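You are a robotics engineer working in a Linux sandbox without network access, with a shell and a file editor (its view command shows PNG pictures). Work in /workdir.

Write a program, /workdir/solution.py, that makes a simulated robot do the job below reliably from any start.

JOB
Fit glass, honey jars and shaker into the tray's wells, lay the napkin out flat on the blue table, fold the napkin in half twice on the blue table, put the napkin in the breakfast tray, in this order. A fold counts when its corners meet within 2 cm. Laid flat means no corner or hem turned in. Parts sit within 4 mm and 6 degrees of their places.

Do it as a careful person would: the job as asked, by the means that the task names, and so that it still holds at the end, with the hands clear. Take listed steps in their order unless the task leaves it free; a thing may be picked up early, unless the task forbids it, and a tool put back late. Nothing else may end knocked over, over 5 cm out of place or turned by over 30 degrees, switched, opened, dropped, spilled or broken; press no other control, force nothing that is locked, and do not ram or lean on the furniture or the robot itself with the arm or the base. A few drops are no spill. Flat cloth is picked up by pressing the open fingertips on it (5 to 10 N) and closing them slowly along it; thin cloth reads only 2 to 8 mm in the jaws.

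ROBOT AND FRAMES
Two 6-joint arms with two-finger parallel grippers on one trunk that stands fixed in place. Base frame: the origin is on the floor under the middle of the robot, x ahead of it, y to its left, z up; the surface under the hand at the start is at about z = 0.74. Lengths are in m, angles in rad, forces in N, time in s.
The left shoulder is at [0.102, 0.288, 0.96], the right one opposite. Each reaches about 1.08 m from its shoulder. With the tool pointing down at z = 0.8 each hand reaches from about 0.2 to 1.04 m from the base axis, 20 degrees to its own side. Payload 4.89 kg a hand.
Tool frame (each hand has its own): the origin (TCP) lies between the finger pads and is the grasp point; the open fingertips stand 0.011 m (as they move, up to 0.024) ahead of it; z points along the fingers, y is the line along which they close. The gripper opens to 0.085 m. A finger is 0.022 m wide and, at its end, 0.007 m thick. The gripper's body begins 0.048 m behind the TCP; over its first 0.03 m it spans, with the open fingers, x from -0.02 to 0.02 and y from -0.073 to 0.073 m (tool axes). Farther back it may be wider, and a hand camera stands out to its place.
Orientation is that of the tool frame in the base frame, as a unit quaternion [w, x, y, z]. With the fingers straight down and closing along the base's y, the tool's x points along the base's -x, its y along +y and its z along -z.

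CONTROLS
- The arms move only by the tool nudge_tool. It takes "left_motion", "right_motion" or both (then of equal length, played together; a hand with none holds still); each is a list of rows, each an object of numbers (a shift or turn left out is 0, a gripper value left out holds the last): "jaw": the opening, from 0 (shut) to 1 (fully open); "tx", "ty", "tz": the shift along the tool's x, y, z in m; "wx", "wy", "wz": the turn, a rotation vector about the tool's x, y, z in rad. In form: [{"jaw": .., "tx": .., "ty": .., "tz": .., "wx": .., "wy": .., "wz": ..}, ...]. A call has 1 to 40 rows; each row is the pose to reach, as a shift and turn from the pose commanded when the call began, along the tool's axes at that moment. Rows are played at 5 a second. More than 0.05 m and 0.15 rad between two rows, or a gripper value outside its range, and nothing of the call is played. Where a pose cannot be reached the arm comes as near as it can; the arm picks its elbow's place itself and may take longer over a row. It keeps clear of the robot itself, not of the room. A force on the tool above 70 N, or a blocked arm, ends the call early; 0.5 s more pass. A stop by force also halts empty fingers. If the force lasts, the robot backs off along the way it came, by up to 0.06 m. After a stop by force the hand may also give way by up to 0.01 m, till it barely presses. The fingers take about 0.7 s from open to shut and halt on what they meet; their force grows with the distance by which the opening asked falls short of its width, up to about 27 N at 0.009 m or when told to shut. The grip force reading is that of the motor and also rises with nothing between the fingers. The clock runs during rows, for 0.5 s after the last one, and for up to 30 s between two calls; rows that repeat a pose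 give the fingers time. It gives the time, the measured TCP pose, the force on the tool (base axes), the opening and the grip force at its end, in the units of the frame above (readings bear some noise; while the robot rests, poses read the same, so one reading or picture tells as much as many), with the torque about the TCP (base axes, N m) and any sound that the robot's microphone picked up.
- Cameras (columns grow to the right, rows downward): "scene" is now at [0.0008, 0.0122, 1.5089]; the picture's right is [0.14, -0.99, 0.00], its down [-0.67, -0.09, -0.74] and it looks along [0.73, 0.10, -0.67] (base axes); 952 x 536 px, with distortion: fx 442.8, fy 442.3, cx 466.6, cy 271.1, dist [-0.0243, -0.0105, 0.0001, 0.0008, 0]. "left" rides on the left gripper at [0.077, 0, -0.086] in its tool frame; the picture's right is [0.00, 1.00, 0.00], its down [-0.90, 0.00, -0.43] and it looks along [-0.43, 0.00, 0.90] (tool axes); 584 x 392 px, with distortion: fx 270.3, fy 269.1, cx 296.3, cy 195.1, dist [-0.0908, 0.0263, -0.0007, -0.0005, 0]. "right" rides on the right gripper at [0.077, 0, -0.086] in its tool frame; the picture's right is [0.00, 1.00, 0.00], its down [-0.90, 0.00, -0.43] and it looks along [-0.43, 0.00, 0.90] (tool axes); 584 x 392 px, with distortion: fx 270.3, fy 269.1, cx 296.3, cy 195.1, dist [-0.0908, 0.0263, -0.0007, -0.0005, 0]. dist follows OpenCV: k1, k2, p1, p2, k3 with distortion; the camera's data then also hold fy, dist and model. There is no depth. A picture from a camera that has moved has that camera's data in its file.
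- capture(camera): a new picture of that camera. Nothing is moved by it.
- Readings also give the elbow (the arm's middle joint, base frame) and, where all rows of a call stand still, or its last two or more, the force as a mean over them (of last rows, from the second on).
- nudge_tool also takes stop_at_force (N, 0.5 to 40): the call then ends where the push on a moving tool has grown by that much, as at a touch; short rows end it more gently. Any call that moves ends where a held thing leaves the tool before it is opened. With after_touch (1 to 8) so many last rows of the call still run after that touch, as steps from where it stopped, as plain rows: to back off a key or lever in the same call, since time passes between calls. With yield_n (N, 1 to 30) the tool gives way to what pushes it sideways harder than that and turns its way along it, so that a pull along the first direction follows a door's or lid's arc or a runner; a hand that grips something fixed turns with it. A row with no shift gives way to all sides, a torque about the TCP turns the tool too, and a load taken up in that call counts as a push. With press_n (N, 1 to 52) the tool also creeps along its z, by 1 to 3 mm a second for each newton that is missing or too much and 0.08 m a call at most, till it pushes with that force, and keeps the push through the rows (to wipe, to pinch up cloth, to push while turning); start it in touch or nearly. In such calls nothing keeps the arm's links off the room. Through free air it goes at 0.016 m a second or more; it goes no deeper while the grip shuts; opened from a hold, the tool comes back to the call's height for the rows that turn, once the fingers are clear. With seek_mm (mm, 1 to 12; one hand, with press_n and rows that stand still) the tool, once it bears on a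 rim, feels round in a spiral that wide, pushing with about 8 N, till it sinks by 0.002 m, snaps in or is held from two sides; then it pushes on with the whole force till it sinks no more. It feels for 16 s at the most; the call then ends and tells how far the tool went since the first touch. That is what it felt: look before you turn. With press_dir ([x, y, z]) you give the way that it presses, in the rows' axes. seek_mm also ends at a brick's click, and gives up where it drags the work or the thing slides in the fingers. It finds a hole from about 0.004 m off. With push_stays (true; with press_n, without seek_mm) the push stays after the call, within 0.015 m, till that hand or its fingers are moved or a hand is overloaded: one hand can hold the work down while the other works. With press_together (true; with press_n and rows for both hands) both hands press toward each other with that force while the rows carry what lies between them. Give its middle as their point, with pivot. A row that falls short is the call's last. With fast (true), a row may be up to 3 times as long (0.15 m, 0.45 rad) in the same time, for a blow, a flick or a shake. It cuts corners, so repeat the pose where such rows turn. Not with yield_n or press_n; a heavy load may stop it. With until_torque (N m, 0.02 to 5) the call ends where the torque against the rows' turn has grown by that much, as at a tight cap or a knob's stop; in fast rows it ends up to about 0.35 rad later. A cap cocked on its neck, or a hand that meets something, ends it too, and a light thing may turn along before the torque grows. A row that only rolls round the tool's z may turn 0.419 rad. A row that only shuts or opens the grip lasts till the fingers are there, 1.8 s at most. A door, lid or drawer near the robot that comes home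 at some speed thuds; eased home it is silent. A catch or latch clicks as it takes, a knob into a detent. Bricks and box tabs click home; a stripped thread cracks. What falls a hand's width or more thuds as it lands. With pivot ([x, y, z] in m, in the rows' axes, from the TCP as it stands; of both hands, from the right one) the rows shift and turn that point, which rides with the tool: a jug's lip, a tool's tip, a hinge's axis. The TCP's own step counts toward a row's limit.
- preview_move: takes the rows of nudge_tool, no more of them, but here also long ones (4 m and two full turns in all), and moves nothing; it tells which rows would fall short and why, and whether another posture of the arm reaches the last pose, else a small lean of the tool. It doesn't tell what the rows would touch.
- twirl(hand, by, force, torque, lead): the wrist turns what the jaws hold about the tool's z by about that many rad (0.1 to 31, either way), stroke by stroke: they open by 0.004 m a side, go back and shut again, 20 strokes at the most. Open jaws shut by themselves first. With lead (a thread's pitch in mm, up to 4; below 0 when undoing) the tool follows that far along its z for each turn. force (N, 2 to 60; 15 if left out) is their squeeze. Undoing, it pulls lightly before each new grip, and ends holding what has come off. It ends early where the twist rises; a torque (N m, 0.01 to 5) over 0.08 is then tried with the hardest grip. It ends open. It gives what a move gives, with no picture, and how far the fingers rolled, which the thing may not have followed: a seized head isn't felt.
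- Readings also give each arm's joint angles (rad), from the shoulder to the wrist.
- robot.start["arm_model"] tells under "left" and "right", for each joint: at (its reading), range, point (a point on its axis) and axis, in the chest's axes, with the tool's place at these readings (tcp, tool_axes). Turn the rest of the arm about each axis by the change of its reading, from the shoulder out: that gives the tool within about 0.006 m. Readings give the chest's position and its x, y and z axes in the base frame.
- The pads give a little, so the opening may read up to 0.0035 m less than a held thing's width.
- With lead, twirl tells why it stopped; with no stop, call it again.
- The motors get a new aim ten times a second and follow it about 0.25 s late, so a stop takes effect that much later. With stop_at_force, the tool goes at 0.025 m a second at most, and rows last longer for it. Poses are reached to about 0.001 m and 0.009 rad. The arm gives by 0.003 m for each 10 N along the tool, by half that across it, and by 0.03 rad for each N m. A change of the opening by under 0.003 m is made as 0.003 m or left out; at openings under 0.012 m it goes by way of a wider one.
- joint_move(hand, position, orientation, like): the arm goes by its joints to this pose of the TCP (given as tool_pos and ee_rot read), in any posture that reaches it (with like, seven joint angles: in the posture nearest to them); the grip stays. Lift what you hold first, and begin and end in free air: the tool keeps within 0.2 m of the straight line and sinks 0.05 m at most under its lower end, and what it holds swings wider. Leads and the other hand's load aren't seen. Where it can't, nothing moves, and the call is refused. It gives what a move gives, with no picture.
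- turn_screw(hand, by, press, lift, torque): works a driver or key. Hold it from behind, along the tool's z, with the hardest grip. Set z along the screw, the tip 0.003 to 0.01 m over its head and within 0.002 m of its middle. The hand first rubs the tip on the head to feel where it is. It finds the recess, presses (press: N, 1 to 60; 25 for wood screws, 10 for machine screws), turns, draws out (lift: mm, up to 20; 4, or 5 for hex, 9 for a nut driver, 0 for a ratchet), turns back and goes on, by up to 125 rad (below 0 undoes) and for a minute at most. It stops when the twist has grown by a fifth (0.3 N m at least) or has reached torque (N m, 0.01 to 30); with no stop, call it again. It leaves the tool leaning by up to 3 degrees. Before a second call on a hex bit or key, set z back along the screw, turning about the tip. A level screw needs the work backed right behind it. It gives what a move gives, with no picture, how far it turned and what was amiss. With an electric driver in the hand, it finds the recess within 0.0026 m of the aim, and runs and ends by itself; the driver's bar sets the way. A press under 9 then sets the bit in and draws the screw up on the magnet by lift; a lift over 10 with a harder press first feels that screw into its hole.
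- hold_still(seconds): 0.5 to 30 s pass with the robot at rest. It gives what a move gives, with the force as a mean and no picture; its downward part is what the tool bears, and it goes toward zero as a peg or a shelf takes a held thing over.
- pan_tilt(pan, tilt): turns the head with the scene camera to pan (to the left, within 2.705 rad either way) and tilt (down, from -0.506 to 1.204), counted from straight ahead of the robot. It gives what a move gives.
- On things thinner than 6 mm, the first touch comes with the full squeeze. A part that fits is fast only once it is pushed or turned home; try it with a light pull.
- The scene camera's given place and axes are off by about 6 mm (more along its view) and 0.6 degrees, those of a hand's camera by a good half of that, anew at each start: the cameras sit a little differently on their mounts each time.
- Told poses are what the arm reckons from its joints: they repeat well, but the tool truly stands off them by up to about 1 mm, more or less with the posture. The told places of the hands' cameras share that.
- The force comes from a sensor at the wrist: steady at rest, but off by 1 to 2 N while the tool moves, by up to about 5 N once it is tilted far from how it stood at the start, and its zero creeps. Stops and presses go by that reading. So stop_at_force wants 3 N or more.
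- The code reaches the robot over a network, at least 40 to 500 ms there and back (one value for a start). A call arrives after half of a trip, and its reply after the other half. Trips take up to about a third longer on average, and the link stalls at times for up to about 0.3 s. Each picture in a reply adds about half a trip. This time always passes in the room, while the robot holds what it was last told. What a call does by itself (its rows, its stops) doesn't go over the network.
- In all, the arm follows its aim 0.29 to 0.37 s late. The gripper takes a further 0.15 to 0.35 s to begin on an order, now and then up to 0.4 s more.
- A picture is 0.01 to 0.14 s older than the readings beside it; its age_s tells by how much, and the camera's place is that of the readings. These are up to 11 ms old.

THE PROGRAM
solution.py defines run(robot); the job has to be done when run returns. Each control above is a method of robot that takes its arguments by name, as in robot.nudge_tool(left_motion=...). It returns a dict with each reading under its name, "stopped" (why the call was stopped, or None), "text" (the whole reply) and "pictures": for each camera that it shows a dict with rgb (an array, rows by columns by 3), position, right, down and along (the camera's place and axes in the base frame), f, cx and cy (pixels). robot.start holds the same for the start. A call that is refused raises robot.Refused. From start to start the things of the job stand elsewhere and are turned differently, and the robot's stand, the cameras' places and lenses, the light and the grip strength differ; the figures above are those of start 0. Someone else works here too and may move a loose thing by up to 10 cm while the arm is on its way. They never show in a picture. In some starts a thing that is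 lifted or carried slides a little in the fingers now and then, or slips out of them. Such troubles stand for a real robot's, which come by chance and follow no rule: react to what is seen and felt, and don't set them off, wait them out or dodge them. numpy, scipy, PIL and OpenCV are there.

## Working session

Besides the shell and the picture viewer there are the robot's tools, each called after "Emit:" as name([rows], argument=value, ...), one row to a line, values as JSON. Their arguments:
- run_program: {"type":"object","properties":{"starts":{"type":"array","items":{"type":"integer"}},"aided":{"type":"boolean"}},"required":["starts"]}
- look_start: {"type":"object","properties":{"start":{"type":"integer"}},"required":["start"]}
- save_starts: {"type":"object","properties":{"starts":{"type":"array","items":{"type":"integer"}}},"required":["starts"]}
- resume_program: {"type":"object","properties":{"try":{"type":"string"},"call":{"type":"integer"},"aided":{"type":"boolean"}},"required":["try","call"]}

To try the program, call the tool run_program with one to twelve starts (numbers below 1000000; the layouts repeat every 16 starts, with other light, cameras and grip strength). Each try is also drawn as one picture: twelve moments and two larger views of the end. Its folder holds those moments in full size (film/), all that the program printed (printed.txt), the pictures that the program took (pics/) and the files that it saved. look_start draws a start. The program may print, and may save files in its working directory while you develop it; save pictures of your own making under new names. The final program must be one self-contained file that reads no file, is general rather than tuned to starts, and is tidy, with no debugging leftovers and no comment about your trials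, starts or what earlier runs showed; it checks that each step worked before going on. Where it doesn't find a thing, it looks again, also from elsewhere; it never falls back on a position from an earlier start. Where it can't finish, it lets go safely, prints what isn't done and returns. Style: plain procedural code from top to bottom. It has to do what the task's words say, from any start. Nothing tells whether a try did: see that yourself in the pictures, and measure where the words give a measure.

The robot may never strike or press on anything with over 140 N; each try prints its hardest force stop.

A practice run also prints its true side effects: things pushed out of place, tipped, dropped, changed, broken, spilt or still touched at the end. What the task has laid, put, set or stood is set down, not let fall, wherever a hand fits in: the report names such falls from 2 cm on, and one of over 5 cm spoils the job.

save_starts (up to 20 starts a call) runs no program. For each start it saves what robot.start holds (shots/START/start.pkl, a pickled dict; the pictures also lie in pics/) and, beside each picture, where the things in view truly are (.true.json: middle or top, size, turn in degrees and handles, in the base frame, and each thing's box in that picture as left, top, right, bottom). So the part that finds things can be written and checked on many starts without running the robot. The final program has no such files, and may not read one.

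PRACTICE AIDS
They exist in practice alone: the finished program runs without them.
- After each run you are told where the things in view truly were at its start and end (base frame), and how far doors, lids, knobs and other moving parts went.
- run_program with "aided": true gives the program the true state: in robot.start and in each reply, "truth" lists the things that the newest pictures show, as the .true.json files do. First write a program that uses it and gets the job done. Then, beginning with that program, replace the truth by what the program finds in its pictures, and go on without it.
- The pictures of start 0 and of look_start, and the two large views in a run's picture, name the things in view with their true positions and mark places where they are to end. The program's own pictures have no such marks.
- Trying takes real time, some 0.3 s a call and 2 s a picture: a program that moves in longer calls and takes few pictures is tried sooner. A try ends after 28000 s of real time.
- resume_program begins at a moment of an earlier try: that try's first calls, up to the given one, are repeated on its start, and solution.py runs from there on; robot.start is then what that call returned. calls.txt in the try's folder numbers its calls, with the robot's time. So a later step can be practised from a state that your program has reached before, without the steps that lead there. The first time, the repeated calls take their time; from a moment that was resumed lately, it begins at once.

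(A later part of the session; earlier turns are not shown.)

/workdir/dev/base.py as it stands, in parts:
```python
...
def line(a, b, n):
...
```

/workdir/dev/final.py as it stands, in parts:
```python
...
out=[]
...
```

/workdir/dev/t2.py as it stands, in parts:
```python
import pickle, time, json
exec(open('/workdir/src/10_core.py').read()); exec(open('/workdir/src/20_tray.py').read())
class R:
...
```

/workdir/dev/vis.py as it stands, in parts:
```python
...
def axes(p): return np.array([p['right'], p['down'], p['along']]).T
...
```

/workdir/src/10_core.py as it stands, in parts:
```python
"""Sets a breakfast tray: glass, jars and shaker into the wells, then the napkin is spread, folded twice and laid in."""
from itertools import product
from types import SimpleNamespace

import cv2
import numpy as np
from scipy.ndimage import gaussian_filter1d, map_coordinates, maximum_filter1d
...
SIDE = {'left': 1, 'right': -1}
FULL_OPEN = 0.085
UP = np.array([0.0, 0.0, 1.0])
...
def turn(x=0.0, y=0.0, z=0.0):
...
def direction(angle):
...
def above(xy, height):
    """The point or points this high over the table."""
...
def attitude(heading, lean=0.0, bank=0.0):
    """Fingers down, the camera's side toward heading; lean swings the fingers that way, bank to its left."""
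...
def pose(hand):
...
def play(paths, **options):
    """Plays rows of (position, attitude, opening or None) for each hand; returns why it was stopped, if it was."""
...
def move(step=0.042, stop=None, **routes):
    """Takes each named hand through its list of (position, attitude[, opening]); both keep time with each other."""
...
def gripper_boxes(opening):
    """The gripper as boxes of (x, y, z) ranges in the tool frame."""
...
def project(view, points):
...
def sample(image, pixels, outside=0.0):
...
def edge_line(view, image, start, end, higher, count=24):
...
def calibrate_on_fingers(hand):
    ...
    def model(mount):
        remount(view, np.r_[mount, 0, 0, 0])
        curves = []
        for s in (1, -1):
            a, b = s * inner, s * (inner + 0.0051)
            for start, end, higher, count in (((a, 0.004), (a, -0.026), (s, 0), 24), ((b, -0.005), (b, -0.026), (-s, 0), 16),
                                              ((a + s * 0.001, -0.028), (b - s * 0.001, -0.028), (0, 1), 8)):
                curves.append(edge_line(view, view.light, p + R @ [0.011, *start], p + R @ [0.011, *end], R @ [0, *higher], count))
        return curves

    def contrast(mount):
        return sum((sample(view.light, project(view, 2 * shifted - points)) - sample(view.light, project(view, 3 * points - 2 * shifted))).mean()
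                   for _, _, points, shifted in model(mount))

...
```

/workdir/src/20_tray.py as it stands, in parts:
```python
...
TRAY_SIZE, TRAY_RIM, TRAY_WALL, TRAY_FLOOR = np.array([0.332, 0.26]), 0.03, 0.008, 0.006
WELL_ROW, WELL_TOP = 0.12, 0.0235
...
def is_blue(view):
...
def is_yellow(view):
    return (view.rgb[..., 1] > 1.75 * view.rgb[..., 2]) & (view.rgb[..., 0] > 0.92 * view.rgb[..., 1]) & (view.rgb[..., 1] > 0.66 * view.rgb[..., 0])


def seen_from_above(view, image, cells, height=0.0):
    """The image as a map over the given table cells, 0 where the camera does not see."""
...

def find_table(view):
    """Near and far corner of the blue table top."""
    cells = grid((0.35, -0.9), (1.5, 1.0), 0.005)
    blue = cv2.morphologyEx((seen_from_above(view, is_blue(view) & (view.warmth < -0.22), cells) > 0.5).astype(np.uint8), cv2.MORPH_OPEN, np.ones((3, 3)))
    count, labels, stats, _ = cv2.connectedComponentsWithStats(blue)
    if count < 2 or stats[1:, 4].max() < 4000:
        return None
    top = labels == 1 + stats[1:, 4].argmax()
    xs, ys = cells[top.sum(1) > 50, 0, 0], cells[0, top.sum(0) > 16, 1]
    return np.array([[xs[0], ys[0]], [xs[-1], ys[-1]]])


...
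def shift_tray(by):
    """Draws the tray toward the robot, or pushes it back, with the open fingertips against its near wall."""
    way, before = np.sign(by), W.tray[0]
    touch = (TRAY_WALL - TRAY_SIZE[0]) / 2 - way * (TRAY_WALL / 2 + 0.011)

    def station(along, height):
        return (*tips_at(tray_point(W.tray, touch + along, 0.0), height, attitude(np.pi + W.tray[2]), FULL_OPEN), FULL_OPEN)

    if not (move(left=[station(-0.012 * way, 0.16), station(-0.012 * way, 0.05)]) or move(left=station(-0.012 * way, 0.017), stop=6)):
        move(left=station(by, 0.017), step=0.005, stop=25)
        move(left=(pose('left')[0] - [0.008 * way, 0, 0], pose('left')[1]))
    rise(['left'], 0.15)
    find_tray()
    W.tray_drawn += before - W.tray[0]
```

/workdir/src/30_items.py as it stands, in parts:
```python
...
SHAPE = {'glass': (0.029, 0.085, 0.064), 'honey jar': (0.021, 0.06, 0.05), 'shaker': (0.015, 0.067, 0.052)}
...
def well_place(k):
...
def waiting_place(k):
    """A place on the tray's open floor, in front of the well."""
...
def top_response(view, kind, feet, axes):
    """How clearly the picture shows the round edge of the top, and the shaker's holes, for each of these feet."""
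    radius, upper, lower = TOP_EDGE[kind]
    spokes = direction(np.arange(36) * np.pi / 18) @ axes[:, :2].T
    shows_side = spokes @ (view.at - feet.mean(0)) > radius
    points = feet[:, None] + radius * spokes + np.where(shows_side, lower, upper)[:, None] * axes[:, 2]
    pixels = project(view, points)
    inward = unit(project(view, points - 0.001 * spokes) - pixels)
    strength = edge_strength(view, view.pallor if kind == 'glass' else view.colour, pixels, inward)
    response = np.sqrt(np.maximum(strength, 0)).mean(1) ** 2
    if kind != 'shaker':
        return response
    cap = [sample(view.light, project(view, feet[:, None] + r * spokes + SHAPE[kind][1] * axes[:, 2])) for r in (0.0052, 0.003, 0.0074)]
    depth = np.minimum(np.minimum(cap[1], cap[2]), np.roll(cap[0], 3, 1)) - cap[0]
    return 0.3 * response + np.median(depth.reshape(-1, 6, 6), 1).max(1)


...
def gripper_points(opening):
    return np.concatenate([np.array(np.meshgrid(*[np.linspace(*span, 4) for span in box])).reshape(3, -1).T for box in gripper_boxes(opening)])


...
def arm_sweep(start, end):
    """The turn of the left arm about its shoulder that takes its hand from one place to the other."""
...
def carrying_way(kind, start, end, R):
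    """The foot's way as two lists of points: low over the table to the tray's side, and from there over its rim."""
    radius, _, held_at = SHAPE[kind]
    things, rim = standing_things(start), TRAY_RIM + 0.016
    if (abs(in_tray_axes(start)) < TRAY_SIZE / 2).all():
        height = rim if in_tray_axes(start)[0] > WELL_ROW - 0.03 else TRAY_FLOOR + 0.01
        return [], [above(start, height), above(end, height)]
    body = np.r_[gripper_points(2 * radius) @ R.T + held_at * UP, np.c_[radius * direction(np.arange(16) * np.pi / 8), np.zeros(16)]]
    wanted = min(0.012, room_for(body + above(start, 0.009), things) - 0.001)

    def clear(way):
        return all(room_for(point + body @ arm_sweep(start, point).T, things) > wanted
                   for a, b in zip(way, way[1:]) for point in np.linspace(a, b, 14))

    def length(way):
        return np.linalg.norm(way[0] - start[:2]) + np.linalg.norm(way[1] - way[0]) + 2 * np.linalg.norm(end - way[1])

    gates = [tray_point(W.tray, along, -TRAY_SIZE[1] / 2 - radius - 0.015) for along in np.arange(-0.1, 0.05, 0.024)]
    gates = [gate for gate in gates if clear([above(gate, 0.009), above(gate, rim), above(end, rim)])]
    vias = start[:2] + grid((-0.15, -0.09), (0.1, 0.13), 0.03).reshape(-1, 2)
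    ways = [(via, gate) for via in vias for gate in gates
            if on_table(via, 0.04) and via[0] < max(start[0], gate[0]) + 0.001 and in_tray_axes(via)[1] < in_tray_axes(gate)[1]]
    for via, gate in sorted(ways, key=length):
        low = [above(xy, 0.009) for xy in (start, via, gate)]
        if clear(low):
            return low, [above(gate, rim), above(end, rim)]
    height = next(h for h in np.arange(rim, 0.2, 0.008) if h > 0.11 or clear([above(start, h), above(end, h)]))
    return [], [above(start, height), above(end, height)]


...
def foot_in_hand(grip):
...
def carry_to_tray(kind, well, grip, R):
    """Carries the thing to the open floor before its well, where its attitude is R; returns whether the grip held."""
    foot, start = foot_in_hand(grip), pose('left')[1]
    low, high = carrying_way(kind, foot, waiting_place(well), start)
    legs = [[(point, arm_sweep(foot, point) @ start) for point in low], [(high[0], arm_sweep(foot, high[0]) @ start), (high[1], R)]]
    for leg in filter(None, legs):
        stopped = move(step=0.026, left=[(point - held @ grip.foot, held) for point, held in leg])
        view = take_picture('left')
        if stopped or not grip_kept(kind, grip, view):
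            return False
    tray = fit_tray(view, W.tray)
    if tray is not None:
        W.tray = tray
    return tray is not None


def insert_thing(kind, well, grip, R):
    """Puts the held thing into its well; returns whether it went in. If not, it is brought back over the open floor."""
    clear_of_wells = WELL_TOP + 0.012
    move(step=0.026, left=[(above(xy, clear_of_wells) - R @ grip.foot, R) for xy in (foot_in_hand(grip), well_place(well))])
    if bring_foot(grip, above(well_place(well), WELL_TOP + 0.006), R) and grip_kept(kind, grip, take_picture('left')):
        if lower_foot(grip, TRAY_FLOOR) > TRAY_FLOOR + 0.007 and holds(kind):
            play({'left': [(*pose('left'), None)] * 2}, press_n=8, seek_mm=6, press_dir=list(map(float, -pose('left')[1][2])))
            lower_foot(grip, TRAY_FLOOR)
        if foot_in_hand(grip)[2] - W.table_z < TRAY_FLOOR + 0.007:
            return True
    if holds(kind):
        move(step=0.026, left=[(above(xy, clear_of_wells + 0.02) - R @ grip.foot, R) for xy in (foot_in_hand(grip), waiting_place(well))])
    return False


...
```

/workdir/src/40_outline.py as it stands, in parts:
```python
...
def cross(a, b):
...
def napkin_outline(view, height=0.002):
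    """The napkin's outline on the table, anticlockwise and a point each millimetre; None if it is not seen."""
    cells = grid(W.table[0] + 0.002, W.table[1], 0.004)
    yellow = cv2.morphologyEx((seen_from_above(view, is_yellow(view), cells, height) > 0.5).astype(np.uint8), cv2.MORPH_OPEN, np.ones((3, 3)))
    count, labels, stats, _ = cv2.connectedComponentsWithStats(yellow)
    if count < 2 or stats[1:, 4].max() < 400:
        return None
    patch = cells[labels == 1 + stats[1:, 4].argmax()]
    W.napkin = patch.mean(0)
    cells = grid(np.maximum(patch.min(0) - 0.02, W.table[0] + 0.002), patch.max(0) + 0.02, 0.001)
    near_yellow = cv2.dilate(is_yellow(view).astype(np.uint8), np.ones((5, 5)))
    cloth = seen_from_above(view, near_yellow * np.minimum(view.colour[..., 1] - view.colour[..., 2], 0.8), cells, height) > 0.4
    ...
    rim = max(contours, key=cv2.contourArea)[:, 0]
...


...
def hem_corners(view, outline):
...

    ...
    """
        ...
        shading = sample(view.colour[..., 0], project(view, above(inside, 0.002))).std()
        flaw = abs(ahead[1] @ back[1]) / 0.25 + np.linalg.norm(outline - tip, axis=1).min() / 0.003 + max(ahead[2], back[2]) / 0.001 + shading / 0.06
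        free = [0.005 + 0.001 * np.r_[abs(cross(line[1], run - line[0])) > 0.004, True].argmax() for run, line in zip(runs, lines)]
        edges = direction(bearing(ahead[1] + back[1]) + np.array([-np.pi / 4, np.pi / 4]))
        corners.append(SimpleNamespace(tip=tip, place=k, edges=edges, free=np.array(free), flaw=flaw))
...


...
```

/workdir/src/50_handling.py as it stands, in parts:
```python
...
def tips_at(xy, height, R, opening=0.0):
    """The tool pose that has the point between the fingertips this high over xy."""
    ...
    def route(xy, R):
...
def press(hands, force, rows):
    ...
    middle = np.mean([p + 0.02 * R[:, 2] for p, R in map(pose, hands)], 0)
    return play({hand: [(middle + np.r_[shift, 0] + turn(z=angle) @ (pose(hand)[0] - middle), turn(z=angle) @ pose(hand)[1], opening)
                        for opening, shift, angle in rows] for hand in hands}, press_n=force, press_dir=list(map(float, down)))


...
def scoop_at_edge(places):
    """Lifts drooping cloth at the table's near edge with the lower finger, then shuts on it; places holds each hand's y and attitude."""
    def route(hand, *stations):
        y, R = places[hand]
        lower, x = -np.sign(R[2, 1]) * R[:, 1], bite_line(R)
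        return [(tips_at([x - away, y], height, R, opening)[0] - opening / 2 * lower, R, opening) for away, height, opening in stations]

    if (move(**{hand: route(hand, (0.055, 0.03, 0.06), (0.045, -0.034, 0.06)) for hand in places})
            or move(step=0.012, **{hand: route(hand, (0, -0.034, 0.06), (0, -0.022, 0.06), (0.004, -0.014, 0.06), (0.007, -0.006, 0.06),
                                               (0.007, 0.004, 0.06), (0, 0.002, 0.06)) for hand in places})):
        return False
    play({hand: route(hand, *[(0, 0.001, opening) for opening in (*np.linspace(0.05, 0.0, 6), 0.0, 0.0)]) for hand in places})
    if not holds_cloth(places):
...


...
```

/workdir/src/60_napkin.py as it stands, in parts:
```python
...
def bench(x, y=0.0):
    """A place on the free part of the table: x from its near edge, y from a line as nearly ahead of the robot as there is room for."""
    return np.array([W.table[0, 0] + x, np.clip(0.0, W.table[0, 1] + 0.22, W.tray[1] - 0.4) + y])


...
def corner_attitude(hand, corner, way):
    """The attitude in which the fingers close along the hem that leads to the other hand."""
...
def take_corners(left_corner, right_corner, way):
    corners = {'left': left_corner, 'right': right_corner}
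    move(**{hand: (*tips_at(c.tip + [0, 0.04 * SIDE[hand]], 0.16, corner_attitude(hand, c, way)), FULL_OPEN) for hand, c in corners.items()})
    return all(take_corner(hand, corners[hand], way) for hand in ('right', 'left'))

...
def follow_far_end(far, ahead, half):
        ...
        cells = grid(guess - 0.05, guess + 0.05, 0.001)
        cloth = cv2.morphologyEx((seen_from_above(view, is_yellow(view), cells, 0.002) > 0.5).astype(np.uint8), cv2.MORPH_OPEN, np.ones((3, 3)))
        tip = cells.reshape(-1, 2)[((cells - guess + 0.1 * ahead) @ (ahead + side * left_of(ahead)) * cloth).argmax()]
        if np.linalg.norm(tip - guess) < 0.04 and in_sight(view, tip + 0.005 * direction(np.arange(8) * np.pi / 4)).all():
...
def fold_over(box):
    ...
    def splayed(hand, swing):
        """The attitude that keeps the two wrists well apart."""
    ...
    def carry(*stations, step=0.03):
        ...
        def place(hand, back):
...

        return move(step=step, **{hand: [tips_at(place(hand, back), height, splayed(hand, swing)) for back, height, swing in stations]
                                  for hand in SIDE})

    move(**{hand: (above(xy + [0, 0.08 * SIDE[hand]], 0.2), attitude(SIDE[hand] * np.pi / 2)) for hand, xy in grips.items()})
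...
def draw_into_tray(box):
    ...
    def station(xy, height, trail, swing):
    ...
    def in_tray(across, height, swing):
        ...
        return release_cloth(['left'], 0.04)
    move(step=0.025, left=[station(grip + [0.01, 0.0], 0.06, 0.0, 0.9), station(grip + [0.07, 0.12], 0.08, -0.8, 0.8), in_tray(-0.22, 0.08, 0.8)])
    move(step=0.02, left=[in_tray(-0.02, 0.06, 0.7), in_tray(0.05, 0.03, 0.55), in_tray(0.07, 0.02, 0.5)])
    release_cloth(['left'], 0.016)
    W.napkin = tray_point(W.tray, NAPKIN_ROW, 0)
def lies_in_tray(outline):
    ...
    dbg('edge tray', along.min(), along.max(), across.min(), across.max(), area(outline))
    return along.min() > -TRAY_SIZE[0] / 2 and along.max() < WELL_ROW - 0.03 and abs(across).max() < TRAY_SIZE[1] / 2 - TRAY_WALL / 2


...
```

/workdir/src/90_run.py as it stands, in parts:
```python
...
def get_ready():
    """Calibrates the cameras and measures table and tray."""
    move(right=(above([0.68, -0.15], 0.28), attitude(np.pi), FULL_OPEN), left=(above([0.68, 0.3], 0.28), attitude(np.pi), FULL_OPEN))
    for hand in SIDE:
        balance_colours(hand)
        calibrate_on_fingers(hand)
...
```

```bash
cd /workdir && cp -r src /tmp/src_before_fmt && python3 - <<'Q'
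def sub(p,pairs):
    s=open(p).read()
    for a,b in pairs:
        assert s.count(a)==1,(p,a,s.count(a)); s=s.replace(a,b)
    open(p,'w').write(s)
sub('src/10_core.py',[
('''"""Sets a breakfast tray: glass, jars and shaker into the wells, then the napkin is spread, folded twice and laid in."""
''','''"""Sets a breakfast tray: glass, jars and shaker into the wells, then the napkin is spread, folded twice and laid in.

The left hand carries the things and checks each one with its camera. Both hands pinch up the napkin by two corners and
lay it out. For each fold, and for the way to the tray, one end is slid over the table's near edge and gripped there.
"""
'''),
("""                curves.append(edge_line(view, view.light, p + R @ [0.011, *start], p + R @ [0.011, *end], R @ [0, *higher], count))
""","""                ends = p + R @ [0.011, *start], p + R @ [0.011, *end]
                curves.append(edge_line(view, view.light, *ends, R @ [0, *higher], count))
"""),
("""        return sum((sample(view.light, project(view, 2 * shifted - points)) - sample(view.light, project(view, 3 * points - 2 * shifted))).mean()
""","""        return sum(sample(view.light, project(view, 2 * shifted - points)).mean()
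                   - sample(view.light, project(view, 3 * points - 2 * shifted)).mean()
"""),
])
sub('src/20_tray.py',[
("""    return (view.rgb[..., 1] > 1.75 * view.rgb[..., 2]) & (view.rgb[..., 0] > 0.92 * view.rgb[..., 1]) & (view.rgb[..., 1] > 0.66 * view.rgb[..., 0])
""","""    red, green, blue = np.moveaxis(view.rgb, 2, 0)
    return (green > 1.75 * blue) & (red > 0.92 * green) & (green > 0.66 * red)
"""),
('''def find_table(view):''','''def patches(view, mask, cells, height=0.0):
    """The table cells that the mask covers, without specks."""
    covered = seen_from_above(view, mask, cells, height) > 0.5
    return cv2.morphologyEx(covered.astype(np.uint8), cv2.MORPH_OPEN, np.ones((3, 3)))


def find_table(view):'''),
("""    blue = cv2.morphologyEx((seen_from_above(view, is_blue(view) & (view.warmth < -0.22), cells) > 0.5).astype(np.uint8), cv2.MORPH_OPEN, np.ones((3, 3)))
""","""    blue = patches(view, is_blue(view) & (view.warmth < -0.22), cells)
"""),
("""    if not (move(left=[station(-0.012 * way, 0.16), station(-0.012 * way, 0.05)]) or move(left=station(-0.012 * way, 0.017), stop=6)):
""","""    clear = -0.012 * way
    if not (move(left=[station(clear, 0.16), station(clear, 0.05)]) or move(left=station(clear, 0.017), stop=6)):
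"""),
])
sub('src/30_items.py',[
("""    cap = [sample(view.light, project(view, feet[:, None] + r * spokes + SHAPE[kind][1] * axes[:, 2])) for r in (0.0052, 0.003, 0.0074)]
""","""    tops = feet[:, None] + SHAPE[kind][1] * axes[:, 2]
    cap = [sample(view.light, project(view, tops + r * spokes)) for r in (0.0052, 0.003, 0.0074)]
"""),
("""    return np.concatenate([np.array(np.meshgrid(*[np.linspace(*span, 4) for span in box])).reshape(3, -1).T for box in gripper_boxes(opening)])
""","""    return np.array([point for box in gripper_boxes(opening) for point in product(*(np.linspace(*span, 4) for span in box))])
"""),
("""    body = np.r_[gripper_points(2 * radius) @ R.T + held_at * UP, np.c_[radius * direction(np.arange(16) * np.pi / 8), np.zeros(16)]]
""","""    foot_ring = np.c_[radius * direction(np.arange(16) * np.pi / 8), np.zeros(16)]
    body = np.r_[gripper_points(2 * radius) @ R.T + held_at * UP, foot_ring]
"""),
("""    legs = [[(point, arm_sweep(foot, point) @ start) for point in low], [(high[0], arm_sweep(foot, high[0]) @ start), (high[1], R)]]
""","""    legs = [[(point, arm_sweep(foot, point) @ start) for point in low],
            [(high[0], arm_sweep(foot, high[0]) @ start), (high[1], R)]]
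"""),
("""    clear_of_wells = WELL_TOP + 0.012
    move(step=0.026, left=[(above(xy, clear_of_wells) - R @ grip.foot, R) for xy in (foot_in_hand(grip), well_place(well))])
""","""    def cross_to(place, height):
        move(step=0.026, left=[(above(xy, height) - R @ grip.foot, R) for xy in (foot_in_hand(grip), place)])

    cross_to(well_place(well), WELL_TOP + 0.012)
"""),
("""        move(step=0.026, left=[(above(xy, clear_of_wells + 0.02) - R @ grip.foot, R) for xy in (foot_in_hand(grip), waiting_place(well))])
""","""        cross_to(waiting_place(well), WELL_TOP + 0.032)
"""),
])
sub('src/40_outline.py',[
("""    yellow = cv2.morphologyEx((seen_from_above(view, is_yellow(view), cells, height) > 0.5).astype(np.uint8), cv2.MORPH_OPEN, np.ones((3, 3)))
    count, labels, stats, _ = cv2.connectedComponentsWithStats(yellow)
""","""    count, labels, stats, _ = cv2.connectedComponentsWithStats(patches(view, is_yellow(view), cells, height))
"""),
("""        flaw = abs(ahead[1] @ back[1]) / 0.25 + np.linalg.norm(outline - tip, axis=1).min() / 0.003 + max(ahead[2], back[2]) / 0.001 + shading / 0.06
        free = [0.005 + 0.001 * np.r_[abs(cross(line[1], run - line[0])) > 0.004, True].argmax() for run, line in zip(runs, lines)]
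""","""        bluntness = np.linalg.norm(outline - tip, axis=1).min()
        flaw = abs(ahead[1] @ back[1]) / 0.25 + bluntness / 0.003 + max(ahead[2], back[2]) / 0.001 + shading / 0.06
        astray = [abs(cross(line[1], run - line[0])) > 0.004 for run, line in zip(runs, lines)]
        free = [0.005 + 0.001 * np.r_[points, True].argmax() for points in astray]
"""),
])
sub('src/50_handling.py',[
("""    return play({hand: [(middle + np.r_[shift, 0] + turn(z=angle) @ (pose(hand)[0] - middle), turn(z=angle) @ pose(hand)[1], opening)
                        for opening, shift, angle in rows] for hand in hands}, press_n=force, press_dir=list(map(float, down)))
""","""    paths = {hand: [(middle + np.r_[shift, 0] + turn(z=angle) @ (pose(hand)[0] - middle), turn(z=angle) @ pose(hand)[1], opening)
                    for opening, shift, angle in rows] for hand in hands}
    return play(paths, press_n=force, press_dir=list(map(float, down)))
"""),
('''    """Lifts drooping cloth at the table's near edge with the lower finger, then shuts on it; places holds each hand's y and attitude."""
''','''    """Lifts drooping cloth at the table's near edge with the lower finger and shuts on it, at each hand's (y, attitude)."""
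'''),
("""        return [(tips_at([x - away, y], height, R, opening)[0] - opening / 2 * lower, R, opening) for away, height, opening in stations]
""","""        return [(tips_at([x - away, y], height, R, gap)[0] - gap / 2 * lower, R, gap) for away, height, gap in stations]
"""),
("""    if (move(**{hand: route(hand, (0.055, 0.03, 0.06), (0.045, -0.034, 0.06)) for hand in places})
            or move(step=0.012, **{hand: route(hand, (0, -0.034, 0.06), (0, -0.022, 0.06), (0.004, -0.014, 0.06), (0.007, -0.006, 0.06),
                                               (0.007, 0.004, 0.06), (0, 0.002, 0.06)) for hand in places})):
        return False
""","""    approach = (0.055, 0.03), (0.045, -0.034)
    lift = (0, -0.034), (0, -0.022), (0.004, -0.014), (0.007, -0.006), (0.007, 0.004), (0, 0.002)
    for way, step in ((approach, 0.042), (lift, 0.012)):
        if move(step=step, **{hand: route(hand, *[(*place, 0.06) for place in way]) for hand in places}):
            return False
"""),
])
sub('src/60_napkin.py',[
('''    """A place on the free part of the table: x from its near edge, y from a line as nearly ahead of the robot as there is room for."""
''','''    """A place on the free part of the table: x from its near edge, y from a line as nearly ahead of the robot as fits."""
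'''),
("""    move(**{hand: (*tips_at(c.tip + [0, 0.04 * SIDE[hand]], 0.16, corner_attitude(hand, c, way)), FULL_OPEN) for hand, c in corners.items()})
""","""    move(**{hand: (*tips_at(corner.tip + [0, 0.04 * SIDE[hand]], 0.16, corner_attitude(hand, corner, way)), FULL_OPEN)
            for hand, corner in corners.items()})
"""),
("""        cloth = cv2.morphologyEx((seen_from_above(view, is_yellow(view), cells, 0.002) > 0.5).astype(np.uint8), cv2.MORPH_OPEN, np.ones((3, 3)))
""","""        cloth = patches(view, is_yellow(view), cells, 0.002)
"""),
("""        return move(step=step, **{hand: [tips_at(place(hand, back), height, splayed(hand, swing)) for back, height, swing in stations]
                                  for hand in SIDE})
""","""        return move(step=step, **{hand: [tips_at(place(hand, back), height, splayed(hand, swing))
                                         for back, height, swing in stations] for hand in SIDE})
"""),
("""    move(step=0.025, left=[station(grip + [0.01, 0.0], 0.06, 0.0, 0.9), station(grip + [0.07, 0.12], 0.08, -0.8, 0.8), in_tray(-0.22, 0.08, 0.8)])
""","""    move(step=0.025, left=[station(grip + [0.01, 0.0], 0.06, 0.0, 0.9), station(grip + [0.07, 0.12], 0.08, -0.8, 0.8),
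                           in_tray(-0.22, 0.08, 0.8)])
"""),
("""    return along.min() > -TRAY_SIZE[0] / 2 and along.max() < WELL_ROW - 0.03 and abs(across).max() < TRAY_SIZE[1] / 2 - TRAY_WALL / 2
""","""    return (along.min() > -TRAY_SIZE[0] / 2 and along.max() < WELL_ROW - 0.03
            and abs(across).max() < (TRAY_SIZE[1] - TRAY_WALL) / 2)
"""),
])
sub('src/90_run.py',[
("""    move(right=(above([0.68, -0.15], 0.28), attitude(np.pi), FULL_OPEN), left=(above([0.68, 0.3], 0.28), attitude(np.pi), FULL_OPEN))
""","""    move(right=(above([0.68, -0.15], 0.28), attitude(np.pi), FULL_OPEN),
         left=(above([0.68, 0.3], 0.28), attitude(np.pi), FULL_OPEN))
"""),
])
Q
python3 dev/final.py; cp solution.py dev/final_candidate.txt
```

```text
unused []
undefined []
W odd {}
1463 lines; longest 131 over 130: 0
```

Emit:
run_program(starts=[104721,250002,318003,427300,512005,633334,700007,815528,902121,998010,77771,160012])

```text
start 104721: the program ran to its end; ended at 327 s after 210 calls; force stops 0; side effects: none; picture: runs/065_start104721/film.png
truly, at the start (base frame, m): breakfast tray middle [0.824, 0.42, 0.755], turned -180.0 degrees; juice glass middle [0.888, 0.234, 0.783], turned -92.0 degrees; honey jar middle [0.807, 0.241, 0.77], turned -82.0 degrees; honey jar middle [0.872, 0.114, 0.77], turned -109.0 degrees; salt shaker middle [0.797, 0.173, 0.773], turned -79.0 degrees; napkin middle [0.823, -0.12, 0.759], its own corners [[0.855, -0.084, 0.74], [0.915, -0.179, 0.743], [0.846, -0.227, 0.741], [0.706, -0.003, 0.742]], 25% lying open; blue table top [0.89, 0.1, 0.74], turned 0.0 degrees; breakfast tray top [0.786, 0.42, 0.746], turned -180.0 degrees
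truly, at the end (base frame, m): breakfast tray middle [0.824, 0.42, 0.755], turned -180.0 degrees; juice glass middle [0.946, 0.334, 0.789], turned -86.0 degrees; honey jar middle [0.945, 0.402, 0.776], turned -105.0 degrees; honey jar middle [0.944, 0.462, 0.776], turned -34.0 degrees; salt shaker middle [0.945, 0.517, 0.779], turned 7.0 degrees; napkin middle [0.784, 0.423, 0.748], its own corners [[0.694, 0.335, 0.747], [0.697, 0.333, 0.749], [0.697, 0.328, 0.748], [0.694, 0.335, 0.747]], 26% lying open; blue table top [0.89, 0.1, 0.74], turned 0.0 degrees; breakfast tray top [0.786, 0.42, 0.746], turned -180.0 degrees
truly, parts that move: back right burner knob turns from 0 (shut) to 180 (open) degrees: 0 at the start, 0 to 0 on the way, 0 at the end
The job is done.

start 250002: the program ran to its end; ended at 323 s after 210 calls; force stops 0; side effects: none; picture: runs/065_start250002/film.png
truly, at the start (base frame, m): breakfast tray middle [0.929, 0.425, 0.755], turned -178.0 degrees; juice glass middle [0.927, 0.227, 0.783], turned -107.0 degrees; honey jar middle [0.836, 0.25, 0.77], turned -87.0 degrees; honey jar middle [0.882, 0.143, 0.77], turned -139.0 degrees; salt shaker middle [0.767, 0.15, 0.773], turned -91.0 degrees; napkin middle [0.823, -0.12, 0.759], its own corners [[0.855, -0.084, 0.74], [0.915, -0.179, 0.743], [0.846, -0.227, 0.741], [0.706, -0.003, 0.742]], 25% lying open; blue table top [0.89, 0.1, 0.74], turned 0.0 degrees; breakfast tray top [0.891, 0.424, 0.746], turned -178.0 degrees
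truly, at the end (base frame, m): breakfast tray middle [0.929, 0.425, 0.755], turned -178.0 degrees; juice glass middle [1.053, 0.344, 0.789], turned -102.0 degrees; honey jar middle [1.05, 0.41, 0.776], turned -110.0 degrees; honey jar middle [1.047, 0.471, 0.776], turned -150.0 degrees; salt shaker middle [1.047, 0.526, 0.779], turned -68.0 degrees; napkin middle [0.885, 0.422, 0.748], its own corners [[0.796, 0.33, 0.747], [0.797, 0.335, 0.75], [0.797, 0.33, 0.748], [0.798, 0.329, 0.747]], 26% lying open; blue table top [0.89, 0.1, 0.74], turned 0.0 degrees; breakfast tray top [0.891, 0.424, 0.746], turned -178.0 degrees
truly, parts that move: back right burner knob turns from 0 (shut) to 180 (open) degrees: 0 at the start, 0 to 0 on the way, 0 at the end
The job is done.

start 318003: the program ran to its end; ended at 392 s after 239 calls; force stops 0; side effects: none; picture: runs/065_start318003/film.png
truly, at the start (base frame, m): breakfast tray middle [0.87, 0.425, 0.755], turned 179.0 degrees; juice glass middle [0.891, 0.237, 0.783], turned -89.0 degrees; honey jar middle [0.82, 0.222, 0.77], turned -90.0 degrees; honey jar middle [0.905, 0.093, 0.77], turned -81.0 degrees; salt shaker middle [0.785, 0.137, 0.773], turned -116.0 degrees; napkin middle [0.823, -0.12, 0.759], its own corners [[0.855, -0.084, 0.74], [0.915, -0.179, 0.743], [0.846, -0.227, 0.741], [0.706, -0.003, 0.742]], 25% lying open; blue table top [0.89, 0.1, 0.74], turned 0.0 degrees; breakfast tray top [0.832, 0.425, 0.746], turned 179.0 degrees
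truly, at the end (base frame, m): breakfast tray middle [0.815, 0.438, 0.755], turned 179.0 degrees; juice glass middle [0.934, 0.35, 0.789], turned -83.0 degrees; honey jar middle [0.935, 0.417, 0.776], turned -140.0 degrees; honey jar middle [0.936, 0.479, 0.776], turned -6.0 degrees; salt shaker middle [0.936, 0.535, 0.779], turned -30.0 degrees; napkin middle [0.774, 0.438, 0.748], its own corners [[0.685, 0.349, 0.747], [0.684, 0.349, 0.75], [0.683, 0.345, 0.749], [0.685, 0.349, 0.748]], 27% lying open; blue table top [0.89, 0.1, 0.74], turned 0.0 degrees; breakfast tray top [0.777, 0.439, 0.746], turned 179.0 degrees
truly, parts that move: back right burner knob turns from 0 (shut) to 180 (open) degrees: 0 at the start, 0 to 0 on the way, 0 at the end
The job is done.

start 427300: the program ran to its end; ended at 359 s after 208 calls; force stops 0; side effects: none; picture: runs/065_start427300/film.png
truly, at the start (base frame, m): breakfast tray middle [0.84, 0.429, 0.755], turned -178.0 degrees; juice glass middle [0.951, 0.233, 0.783], turned -87.0 degrees; honey jar middle [0.777, 0.243, 0.77], turned -84.0 degrees; honey jar middle [0.871, 0.222, 0.77], turned -117.0 degrees; salt shaker middle [0.913, 0.113, 0.773], turned -59.0 degrees; napkin middle [0.823, -0.12, 0.759], its own corners [[0.855, -0.084, 0.74], [0.915, -0.179, 0.743], [0.846, -0.227, 0.741], [0.706, -0.003, 0.742]], 25% lying open; blue table top [0.89, 0.1, 0.74], turned 0.0 degrees; breakfast tray top [0.802, 0.427, 0.746], turned -178.0 degrees; burner grate middle [0.684, 0.877, 0.965], turned 0.0 degrees
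truly, at the end (base frame, m): breakfast tray middle [0.84, 0.429, 0.755], turned -178.0 degrees; juice glass middle [0.964, 0.347, 0.789], turned -81.0 degrees; honey jar middle [0.961, 0.412, 0.776], turned -130.0 degrees; honey jar middle [0.958, 0.476, 0.776], turned -43.0 degrees; salt shaker middle [0.956, 0.53, 0.779], turned 33.0 degrees; napkin middle [0.798, 0.426, 0.748], its own corners [[0.709, 0.334, 0.747], [0.71, 0.338, 0.75], [0.706, 0.333, 0.749], [0.711, 0.333, 0.748]], 25% lying open; blue table top [0.89, 0.1, 0.74], turned 0.0 degrees; breakfast tray top [0.802, 0.427, 0.746], turned -178.0 degrees
truly, parts that move: back right burner knob turns from 0 (shut) to 180 (open) degrees: 0 at the start, 0 to 0 on the way, 0 at the end
The job is done.

start 512005: the program ran to its end; ended at 364 s after 218 calls; force stops 0; side effects: none; picture: runs/065_start512005/film.png
truly, at the start (base frame, m): breakfast tray middle [0.819, 0.4, 0.755], turned -180.0 degrees; juice glass middle [0.889, 0.223, 0.783], turned -87.0 degrees; honey jar middle [0.788, 0.22, 0.77], turned -112.0 degrees; honey jar middle [0.849, 0.094, 0.77], turned -98.0 degrees; salt shaker middle [0.916, 0.119, 0.773], turned -112.0 degrees; napkin middle [0.823, -0.12, 0.759], its own corners [[0.855, -0.084, 0.74], [0.915, -0.179, 0.743], [0.846, -0.227, 0.741], [0.706, -0.003, 0.742]], 25% lying open; breakfast tray top [0.781, 0.4, 0.746], turned -180.0 degrees
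truly, at the end (base frame, m): breakfast tray middle [0.822, 0.405, 0.755], turned 179.0 degrees; juice glass middle [0.942, 0.317, 0.789], turned -84.0 degrees; honey jar middle [0.942, 0.385, 0.776], turned -159.0 degrees; honey jar middle [0.944, 0.446, 0.776], turned -128.0 degrees; salt shaker middle [0.944, 0.499, 0.779], turned -19.0 degrees; napkin middle [0.779, 0.403, 0.748], its own corners [[0.686, 0.315, 0.747], [0.689, 0.315, 0.749], [0.688, 0.313, 0.748], [0.688, 0.314, 0.747]], 26% lying open; blue table top [0.89, 0.1, 0.74], turned 0.0 degrees; breakfast tray top [0.784, 0.406, 0.746], turned 179.0 degrees
truly, parts that move: back right burner knob turns from 0 (shut) to 180 (open) degrees: 0 at the start, 0 to 0 on the way, 0 at the end
The job is done.

start 633334: the program ran to its end; ended at 424 s after 218 calls; force stops 0; side effects: none; picture: runs/065_start633334/film.png
truly, at the start (base frame, m): breakfast tray middle [0.851, 0.406, 0.755], turned -176.0 degrees; juice glass middle [0.912, 0.211, 0.783], turned -95.0 degrees; honey jar middle [0.79, 0.209, 0.77], turned -72.0 degrees; honey jar middle [0.87, 0.121, 0.77], turned -130.0 degrees; salt shaker middle [0.778, 0.119, 0.773], turned -74.0 degrees; napkin middle [0.823, -0.12, 0.759], its own corners [[0.855, -0.084, 0.74], [0.915, -0.179, 0.743], [0.846, -0.227, 0.741], [0.706, -0.003, 0.742]], 25% lying open; blue table top [0.89, 0.1, 0.74], turned 0.0 degrees; breakfast tray top [0.813, 0.404, 0.746], turned -176.0 degrees; burner grate middle [0.684, 0.877, 0.965], turned 0.0 degrees
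truly, at the end (base frame, m): breakfast tray middle [0.857, 0.407, 0.755], turned -178.0 degrees; juice glass middle [0.982, 0.324, 0.789], turned -91.0 degrees; honey jar middle [0.978, 0.391, 0.776], turned -112.0 degrees; honey jar middle [0.976, 0.453, 0.776], turned -164.0 degrees; salt shaker middle [0.974, 0.509, 0.779], turned 13.0 degrees; napkin middle [0.814, 0.405, 0.748], its own corners [[0.727, 0.314, 0.747], [0.729, 0.312, 0.749], [0.729, 0.308, 0.748], [0.727, 0.314, 0.748]], 26% lying open; blue table top [0.89, 0.1, 0.74], turned 0.0 degrees; breakfast tray top [0.819, 0.405, 0.746], turned -178.0 degrees
truly, parts that move: back right burner knob turns from 0 (shut) to 180 (open) degrees: 0 at the start, 0 to 0 on the way, 0 at the end
The job is done.

start 700007: the program ran to its end; ended at 405 s after 223 calls; force stops 0; side effects: none; picture: runs/065_start700007/film.png
truly, at the start (base frame, m): breakfast tray middle [0.826, 0.418, 0.755], turned 177.0 degrees; juice glass middle [0.902, 0.219, 0.783], turned -95.0 degrees; honey jar middle [0.783, 0.238, 0.77], turned -75.0 degrees; honey jar middle [0.894, 0.091, 0.77], turned -116.0 degrees; salt shaker middle [0.773, 0.12, 0.773], turned -110.0 degrees; napkin middle [0.823, -0.12, 0.759], its own corners [[0.855, -0.084, 0.74], [0.915, -0.179, 0.743], [0.846, -0.227, 0.741], [0.706, -0.003, 0.742]], 25% lying open; blue table top [0.89, 0.1, 0.74], turned 0.0 degrees; breakfast tray top [0.788, 0.419, 0.746], turned 177.0 degrees
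truly, at the end (base frame, m): breakfast tray middle [0.826, 0.418, 0.755], turned 177.0 degrees; juice glass middle [0.943, 0.326, 0.789], turned -89.0 degrees; honey jar middle [0.946, 0.393, 0.776], turned -126.0 degrees; honey jar middle [0.948, 0.454, 0.776], turned -36.0 degrees; salt shaker middle [0.951, 0.51, 0.779], turned -24.0 degrees; napkin middle [0.783, 0.422, 0.748], its own corners [[0.687, 0.339, 0.747], [0.689, 0.34, 0.749], [0.688, 0.335, 0.748], [0.686, 0.339, 0.748]], 26% lying open; blue table top [0.89, 0.1, 0.74], turned 0.0 degrees; breakfast tray top [0.788, 0.419, 0.746], turned 177.0 degrees
truly, parts that move: back right burner knob turns from 0 (shut) to 180 (open) degrees: 0 at the start, 0 to 0 on the way, 0 at the end
The job is done.

start 815528: the program ran to its end; ended at 487 s after 231 calls; force stops 0; side effects: none; picture: runs/065_start815528/film.png
truly, at the start (base frame, m): breakfast tray middle [0.808, 0.419, 0.755], turned 178.0 degrees; juice glass middle [0.947, 0.23, 0.783], turned -97.0 degrees; honey jar middle [0.844, 0.241, 0.77], turned -93.0 degrees; honey jar middle [0.903, 0.112, 0.77], turned -89.0 degrees; salt shaker middle [0.794, 0.163, 0.773], turned -108.0 degrees; napkin middle [0.823, -0.12, 0.759], its own corners [[0.855, -0.084, 0.74], [0.915, -0.179, 0.743], [0.846, -0.227, 0.741], [0.706, -0.003, 0.742]], 25% lying open; blue table top [0.89, 0.1, 0.74], turned 0.0 degrees; breakfast tray top [0.77, 0.42, 0.746], turned 178.0 degrees
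truly, at the end (base frame, m): breakfast tray middle [0.814, 0.421, 0.755], turned 177.0 degrees; juice glass middle [0.93, 0.327, 0.789], turned -93.0 degrees; honey jar middle [0.933, 0.394, 0.776], turned -130.0 degrees; honey jar middle [0.936, 0.455, 0.776], turned -123.0 degrees; salt shaker middle [0.94, 0.511, 0.779], turned -29.0 degrees; napkin middle [0.768, 0.424, 0.749], its own corners [[0.672, 0.344, 0.747], [0.67, 0.344, 0.749], [0.67, 0.338, 0.749], [0.671, 0.344, 0.748]], 26% lying open; blue table top [0.89, 0.1, 0.74], turned 0.0 degrees; breakfast tray top [0.776, 0.423, 0.746], turned 177.0 degrees
truly, parts that move: back right burner knob turns from 0 (shut) to 180 (open) degrees: 0 at the start, 0 to 0 on the way, 0 at the end
The job is done.

start 902121: the program ran to its end; ended at 391 s after 231 calls; force stops 0; side effects: none; picture: runs/065_start902121/film.png
truly, at the start (base frame, m): breakfast tray middle [0.835, 0.414, 0.755], turned 178.0 degrees; juice glass middle [0.907, 0.229, 0.783], turned -87.0 degrees; honey jar middle [0.769, 0.229, 0.77], turned -97.0 degrees; honey jar middle [0.925, 0.145, 0.77], turned -122.0 degrees; salt shaker middle [0.882, 0.056, 0.773], turned -97.0 degrees; napkin middle [0.823, -0.12, 0.759], its own corners [[0.855, -0.084, 0.74], [0.915, -0.179, 0.743], [0.846, -0.227, 0.741], [0.706, -0.003, 0.742]], 25% lying open; blue table top [0.89, 0.1, 0.74], turned 0.0 degrees; breakfast tray top [0.797, 0.415, 0.746], turned 178.0 degrees
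truly, at the end (base frame, m): breakfast tray middle [0.835, 0.414, 0.755], turned 178.0 degrees; juice glass middle [0.954, 0.324, 0.789], turned -81.0 degrees; honey jar middle [0.955, 0.393, 0.776], turned -142.0 degrees; honey jar middle [0.957, 0.452, 0.776], turned -63.0 degrees; salt shaker middle [0.959, 0.507, 0.779], turned -11.0 degrees; napkin middle [0.796, 0.417, 0.748], its own corners [[0.704, 0.332, 0.747], [0.71, 0.325, 0.749], [0.71, 0.323, 0.748], [0.703, 0.33, 0.748]], 25% lying open; blue table top [0.89, 0.1, 0.74], turned 0.0 degrees; breakfast tray top [0.797, 0.415, 0.746], turned 178.0 degrees
truly, parts that move: back right burner knob turns from 0 (shut) to 180 (open) degrees: 0 at the start, 0 to 0 on the way, 0 at the end
The job is done.

start 998010: the program ran to its end; ended at 423 s after 249 calls; force stops 0; side effects: none; picture: runs/065_start998010/film.png
truly, at the start (base frame, m): breakfast tray middle [0.849, 0.423, 0.755], turned 179.0 degrees; juice glass middle [0.928, 0.219, 0.783], turned -78.0 degrees; honey jar middle [0.786, 0.233, 0.77], turned -89.0 degrees; honey jar middle [0.88, 0.125, 0.77], turned -86.0 degrees; salt shaker middle [0.804, 0.103, 0.773], turned -109.0 degrees; napkin middle [0.823, -0.12, 0.759], its own corners [[0.855, -0.084, 0.74], [0.915, -0.179, 0.743], [0.846, -0.227, 0.741], [0.706, -0.003, 0.742]], 25% lying open; blue table top [0.89, 0.1, 0.74], turned 0.0 degrees; breakfast tray top [0.811, 0.423, 0.746], turned 179.0 degrees
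truly, at the end (base frame, m): breakfast tray middle [0.85, 0.427, 0.755], turned 179.0 degrees; juice glass middle [0.969, 0.337, 0.789], turned -71.0 degrees; honey jar middle [0.971, 0.407, 0.776], turned -135.0 degrees; honey jar middle [0.971, 0.466, 0.776], turned -12.0 degrees; salt shaker middle [0.972, 0.522, 0.779], turned 45.0 degrees; napkin middle [0.803, 0.429, 0.748], its own corners [[0.706, 0.348, 0.747], [0.707, 0.348, 0.749], [0.707, 0.342, 0.748], [0.707, 0.347, 0.747]], 25% lying open; blue table top [0.89, 0.1, 0.74], turned 0.0 degrees; breakfast tray top [0.812, 0.428, 0.746], turned 179.0 degrees
truly, parts that move: back right burner knob turns from 0 (shut) to 180 (open) degrees: 0 at the start, 0 to 0 on the way, 0 at the end
The job is done.

start 77771: the program ran to its end; ended at 401 s after 216 calls; force stops 0; side effects: none; picture: runs/065_start77771/film.png
truly, at the start (base frame, m): breakfast tray middle [0.807, 0.425, 0.755], turned -180.0 degrees; juice glass middle [0.916, 0.215, 0.783], turned -68.0 degrees; honey jar middle [0.751, 0.196, 0.77], turned -76.0 degrees; honey jar middle [0.927, 0.135, 0.77], turned -78.0 degrees; salt shaker middle [0.861, 0.067, 0.773], turned -66.0 degrees; napkin middle [0.823, -0.12, 0.759], its own corners [[0.855, -0.084, 0.74], [0.915, -0.179, 0.743], [0.846, -0.227, 0.741], [0.706, -0.003, 0.742]], 25% lying open; blue table top [0.89, 0.1, 0.74], turned 0.0 degrees; breakfast tray top [0.769, 0.424, 0.746], turned -180.0 degrees
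truly, at the end (base frame, m): breakfast tray middle [0.808, 0.422, 0.755], turned -180.0 degrees; juice glass middle [0.929, 0.334, 0.789], turned -57.0 degrees; honey jar middle [0.928, 0.401, 0.776], turned -116.0 degrees; honey jar middle [0.93, 0.463, 0.776], turned -9.0 degrees; salt shaker middle [0.929, 0.519, 0.779], turned 25.0 degrees; napkin middle [0.762, 0.422, 0.748], its own corners [[0.669, 0.336, 0.747], [0.665, 0.34, 0.749], [0.667, 0.335, 0.748], [0.672, 0.335, 0.747]], 26% lying open; blue table top [0.89, 0.1, 0.74], turned 0.0 degrees; breakfast tray top [0.77, 0.422, 0.746], turned -180.0 degrees
truly, parts that move: back right burner knob turns from 0 (shut) to 180 (open) degrees: 0 at the start, 0 to 0 on the way, 0 at the end
The job is done.

start 160012: the program ran to its end; ended at 363 s after 292 calls; force stops 0; side effects: none; picture: runs/065_start160012/film.png
truly, at the start (base frame, m): breakfast tray middle [0.855, 0.424, 0.755], turned -179.0 degrees; juice glass middle [0.898, 0.229, 0.783], turned -100.0 degrees; honey jar middle [0.807, 0.215, 0.77], turned -91.0 degrees; honey jar middle [0.904, 0.089, 0.77], turned -142.0 degrees; salt shaker middle [0.784, 0.147, 0.773], turned -65.0 degrees; napkin middle [0.823, -0.12, 0.759], its own corners [[0.855, -0.084, 0.74], [0.915, -0.179, 0.743], [0.846, -0.227, 0.741], [0.706, -0.003, 0.742]], 25% lying open; blue table top [0.89, 0.1, 0.74], turned 0.0 degrees; breakfast tray top [0.817, 0.423, 0.746], turned -179.0 degrees; burner grate middle [0.684, 0.877, 0.965], turned 0.0 degrees
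truly, at the end (base frame, m): breakfast tray middle [0.856, 0.424, 0.755], turned -179.0 degrees; juice glass middle [0.978, 0.34, 0.789], turned 2.0 degrees; honey jar middle [0.977, 0.406, 0.776], turned -108.0 degrees; honey jar middle [0.975, 0.469, 0.776], turned -65.0 degrees; salt shaker middle [0.897, 0.495, 0.779], turned 74.0 degrees; napkin middle [0.823, -0.12, 0.759], its own corners [[0.855, -0.084, 0.74], [0.915, -0.179, 0.743], [0.846, -0.227, 0.741], [0.706, -0.003, 0.742]], 25% lying open; blue table top [0.89, 0.1, 0.74], turned 0.0 degrees; breakfast tray top [0.818, 0.423, 0.746], turned -179.0 degrees; burner grate middle [0.684, 0.877, 0.965], turned 0.0 degrees
truly, parts that move: back right burner knob turns from 0 (shut) to 180 (open) degrees: 0 at the start, 0 to 0 on the way, 0 at the end
Stopped: the shaker is not in its well. Not done: fit glass, honey jars and shaker into the tray's wells; lay the napkin out flat; fold the napkin twice; put the napkin in the tray; leave the tray in its place.
```

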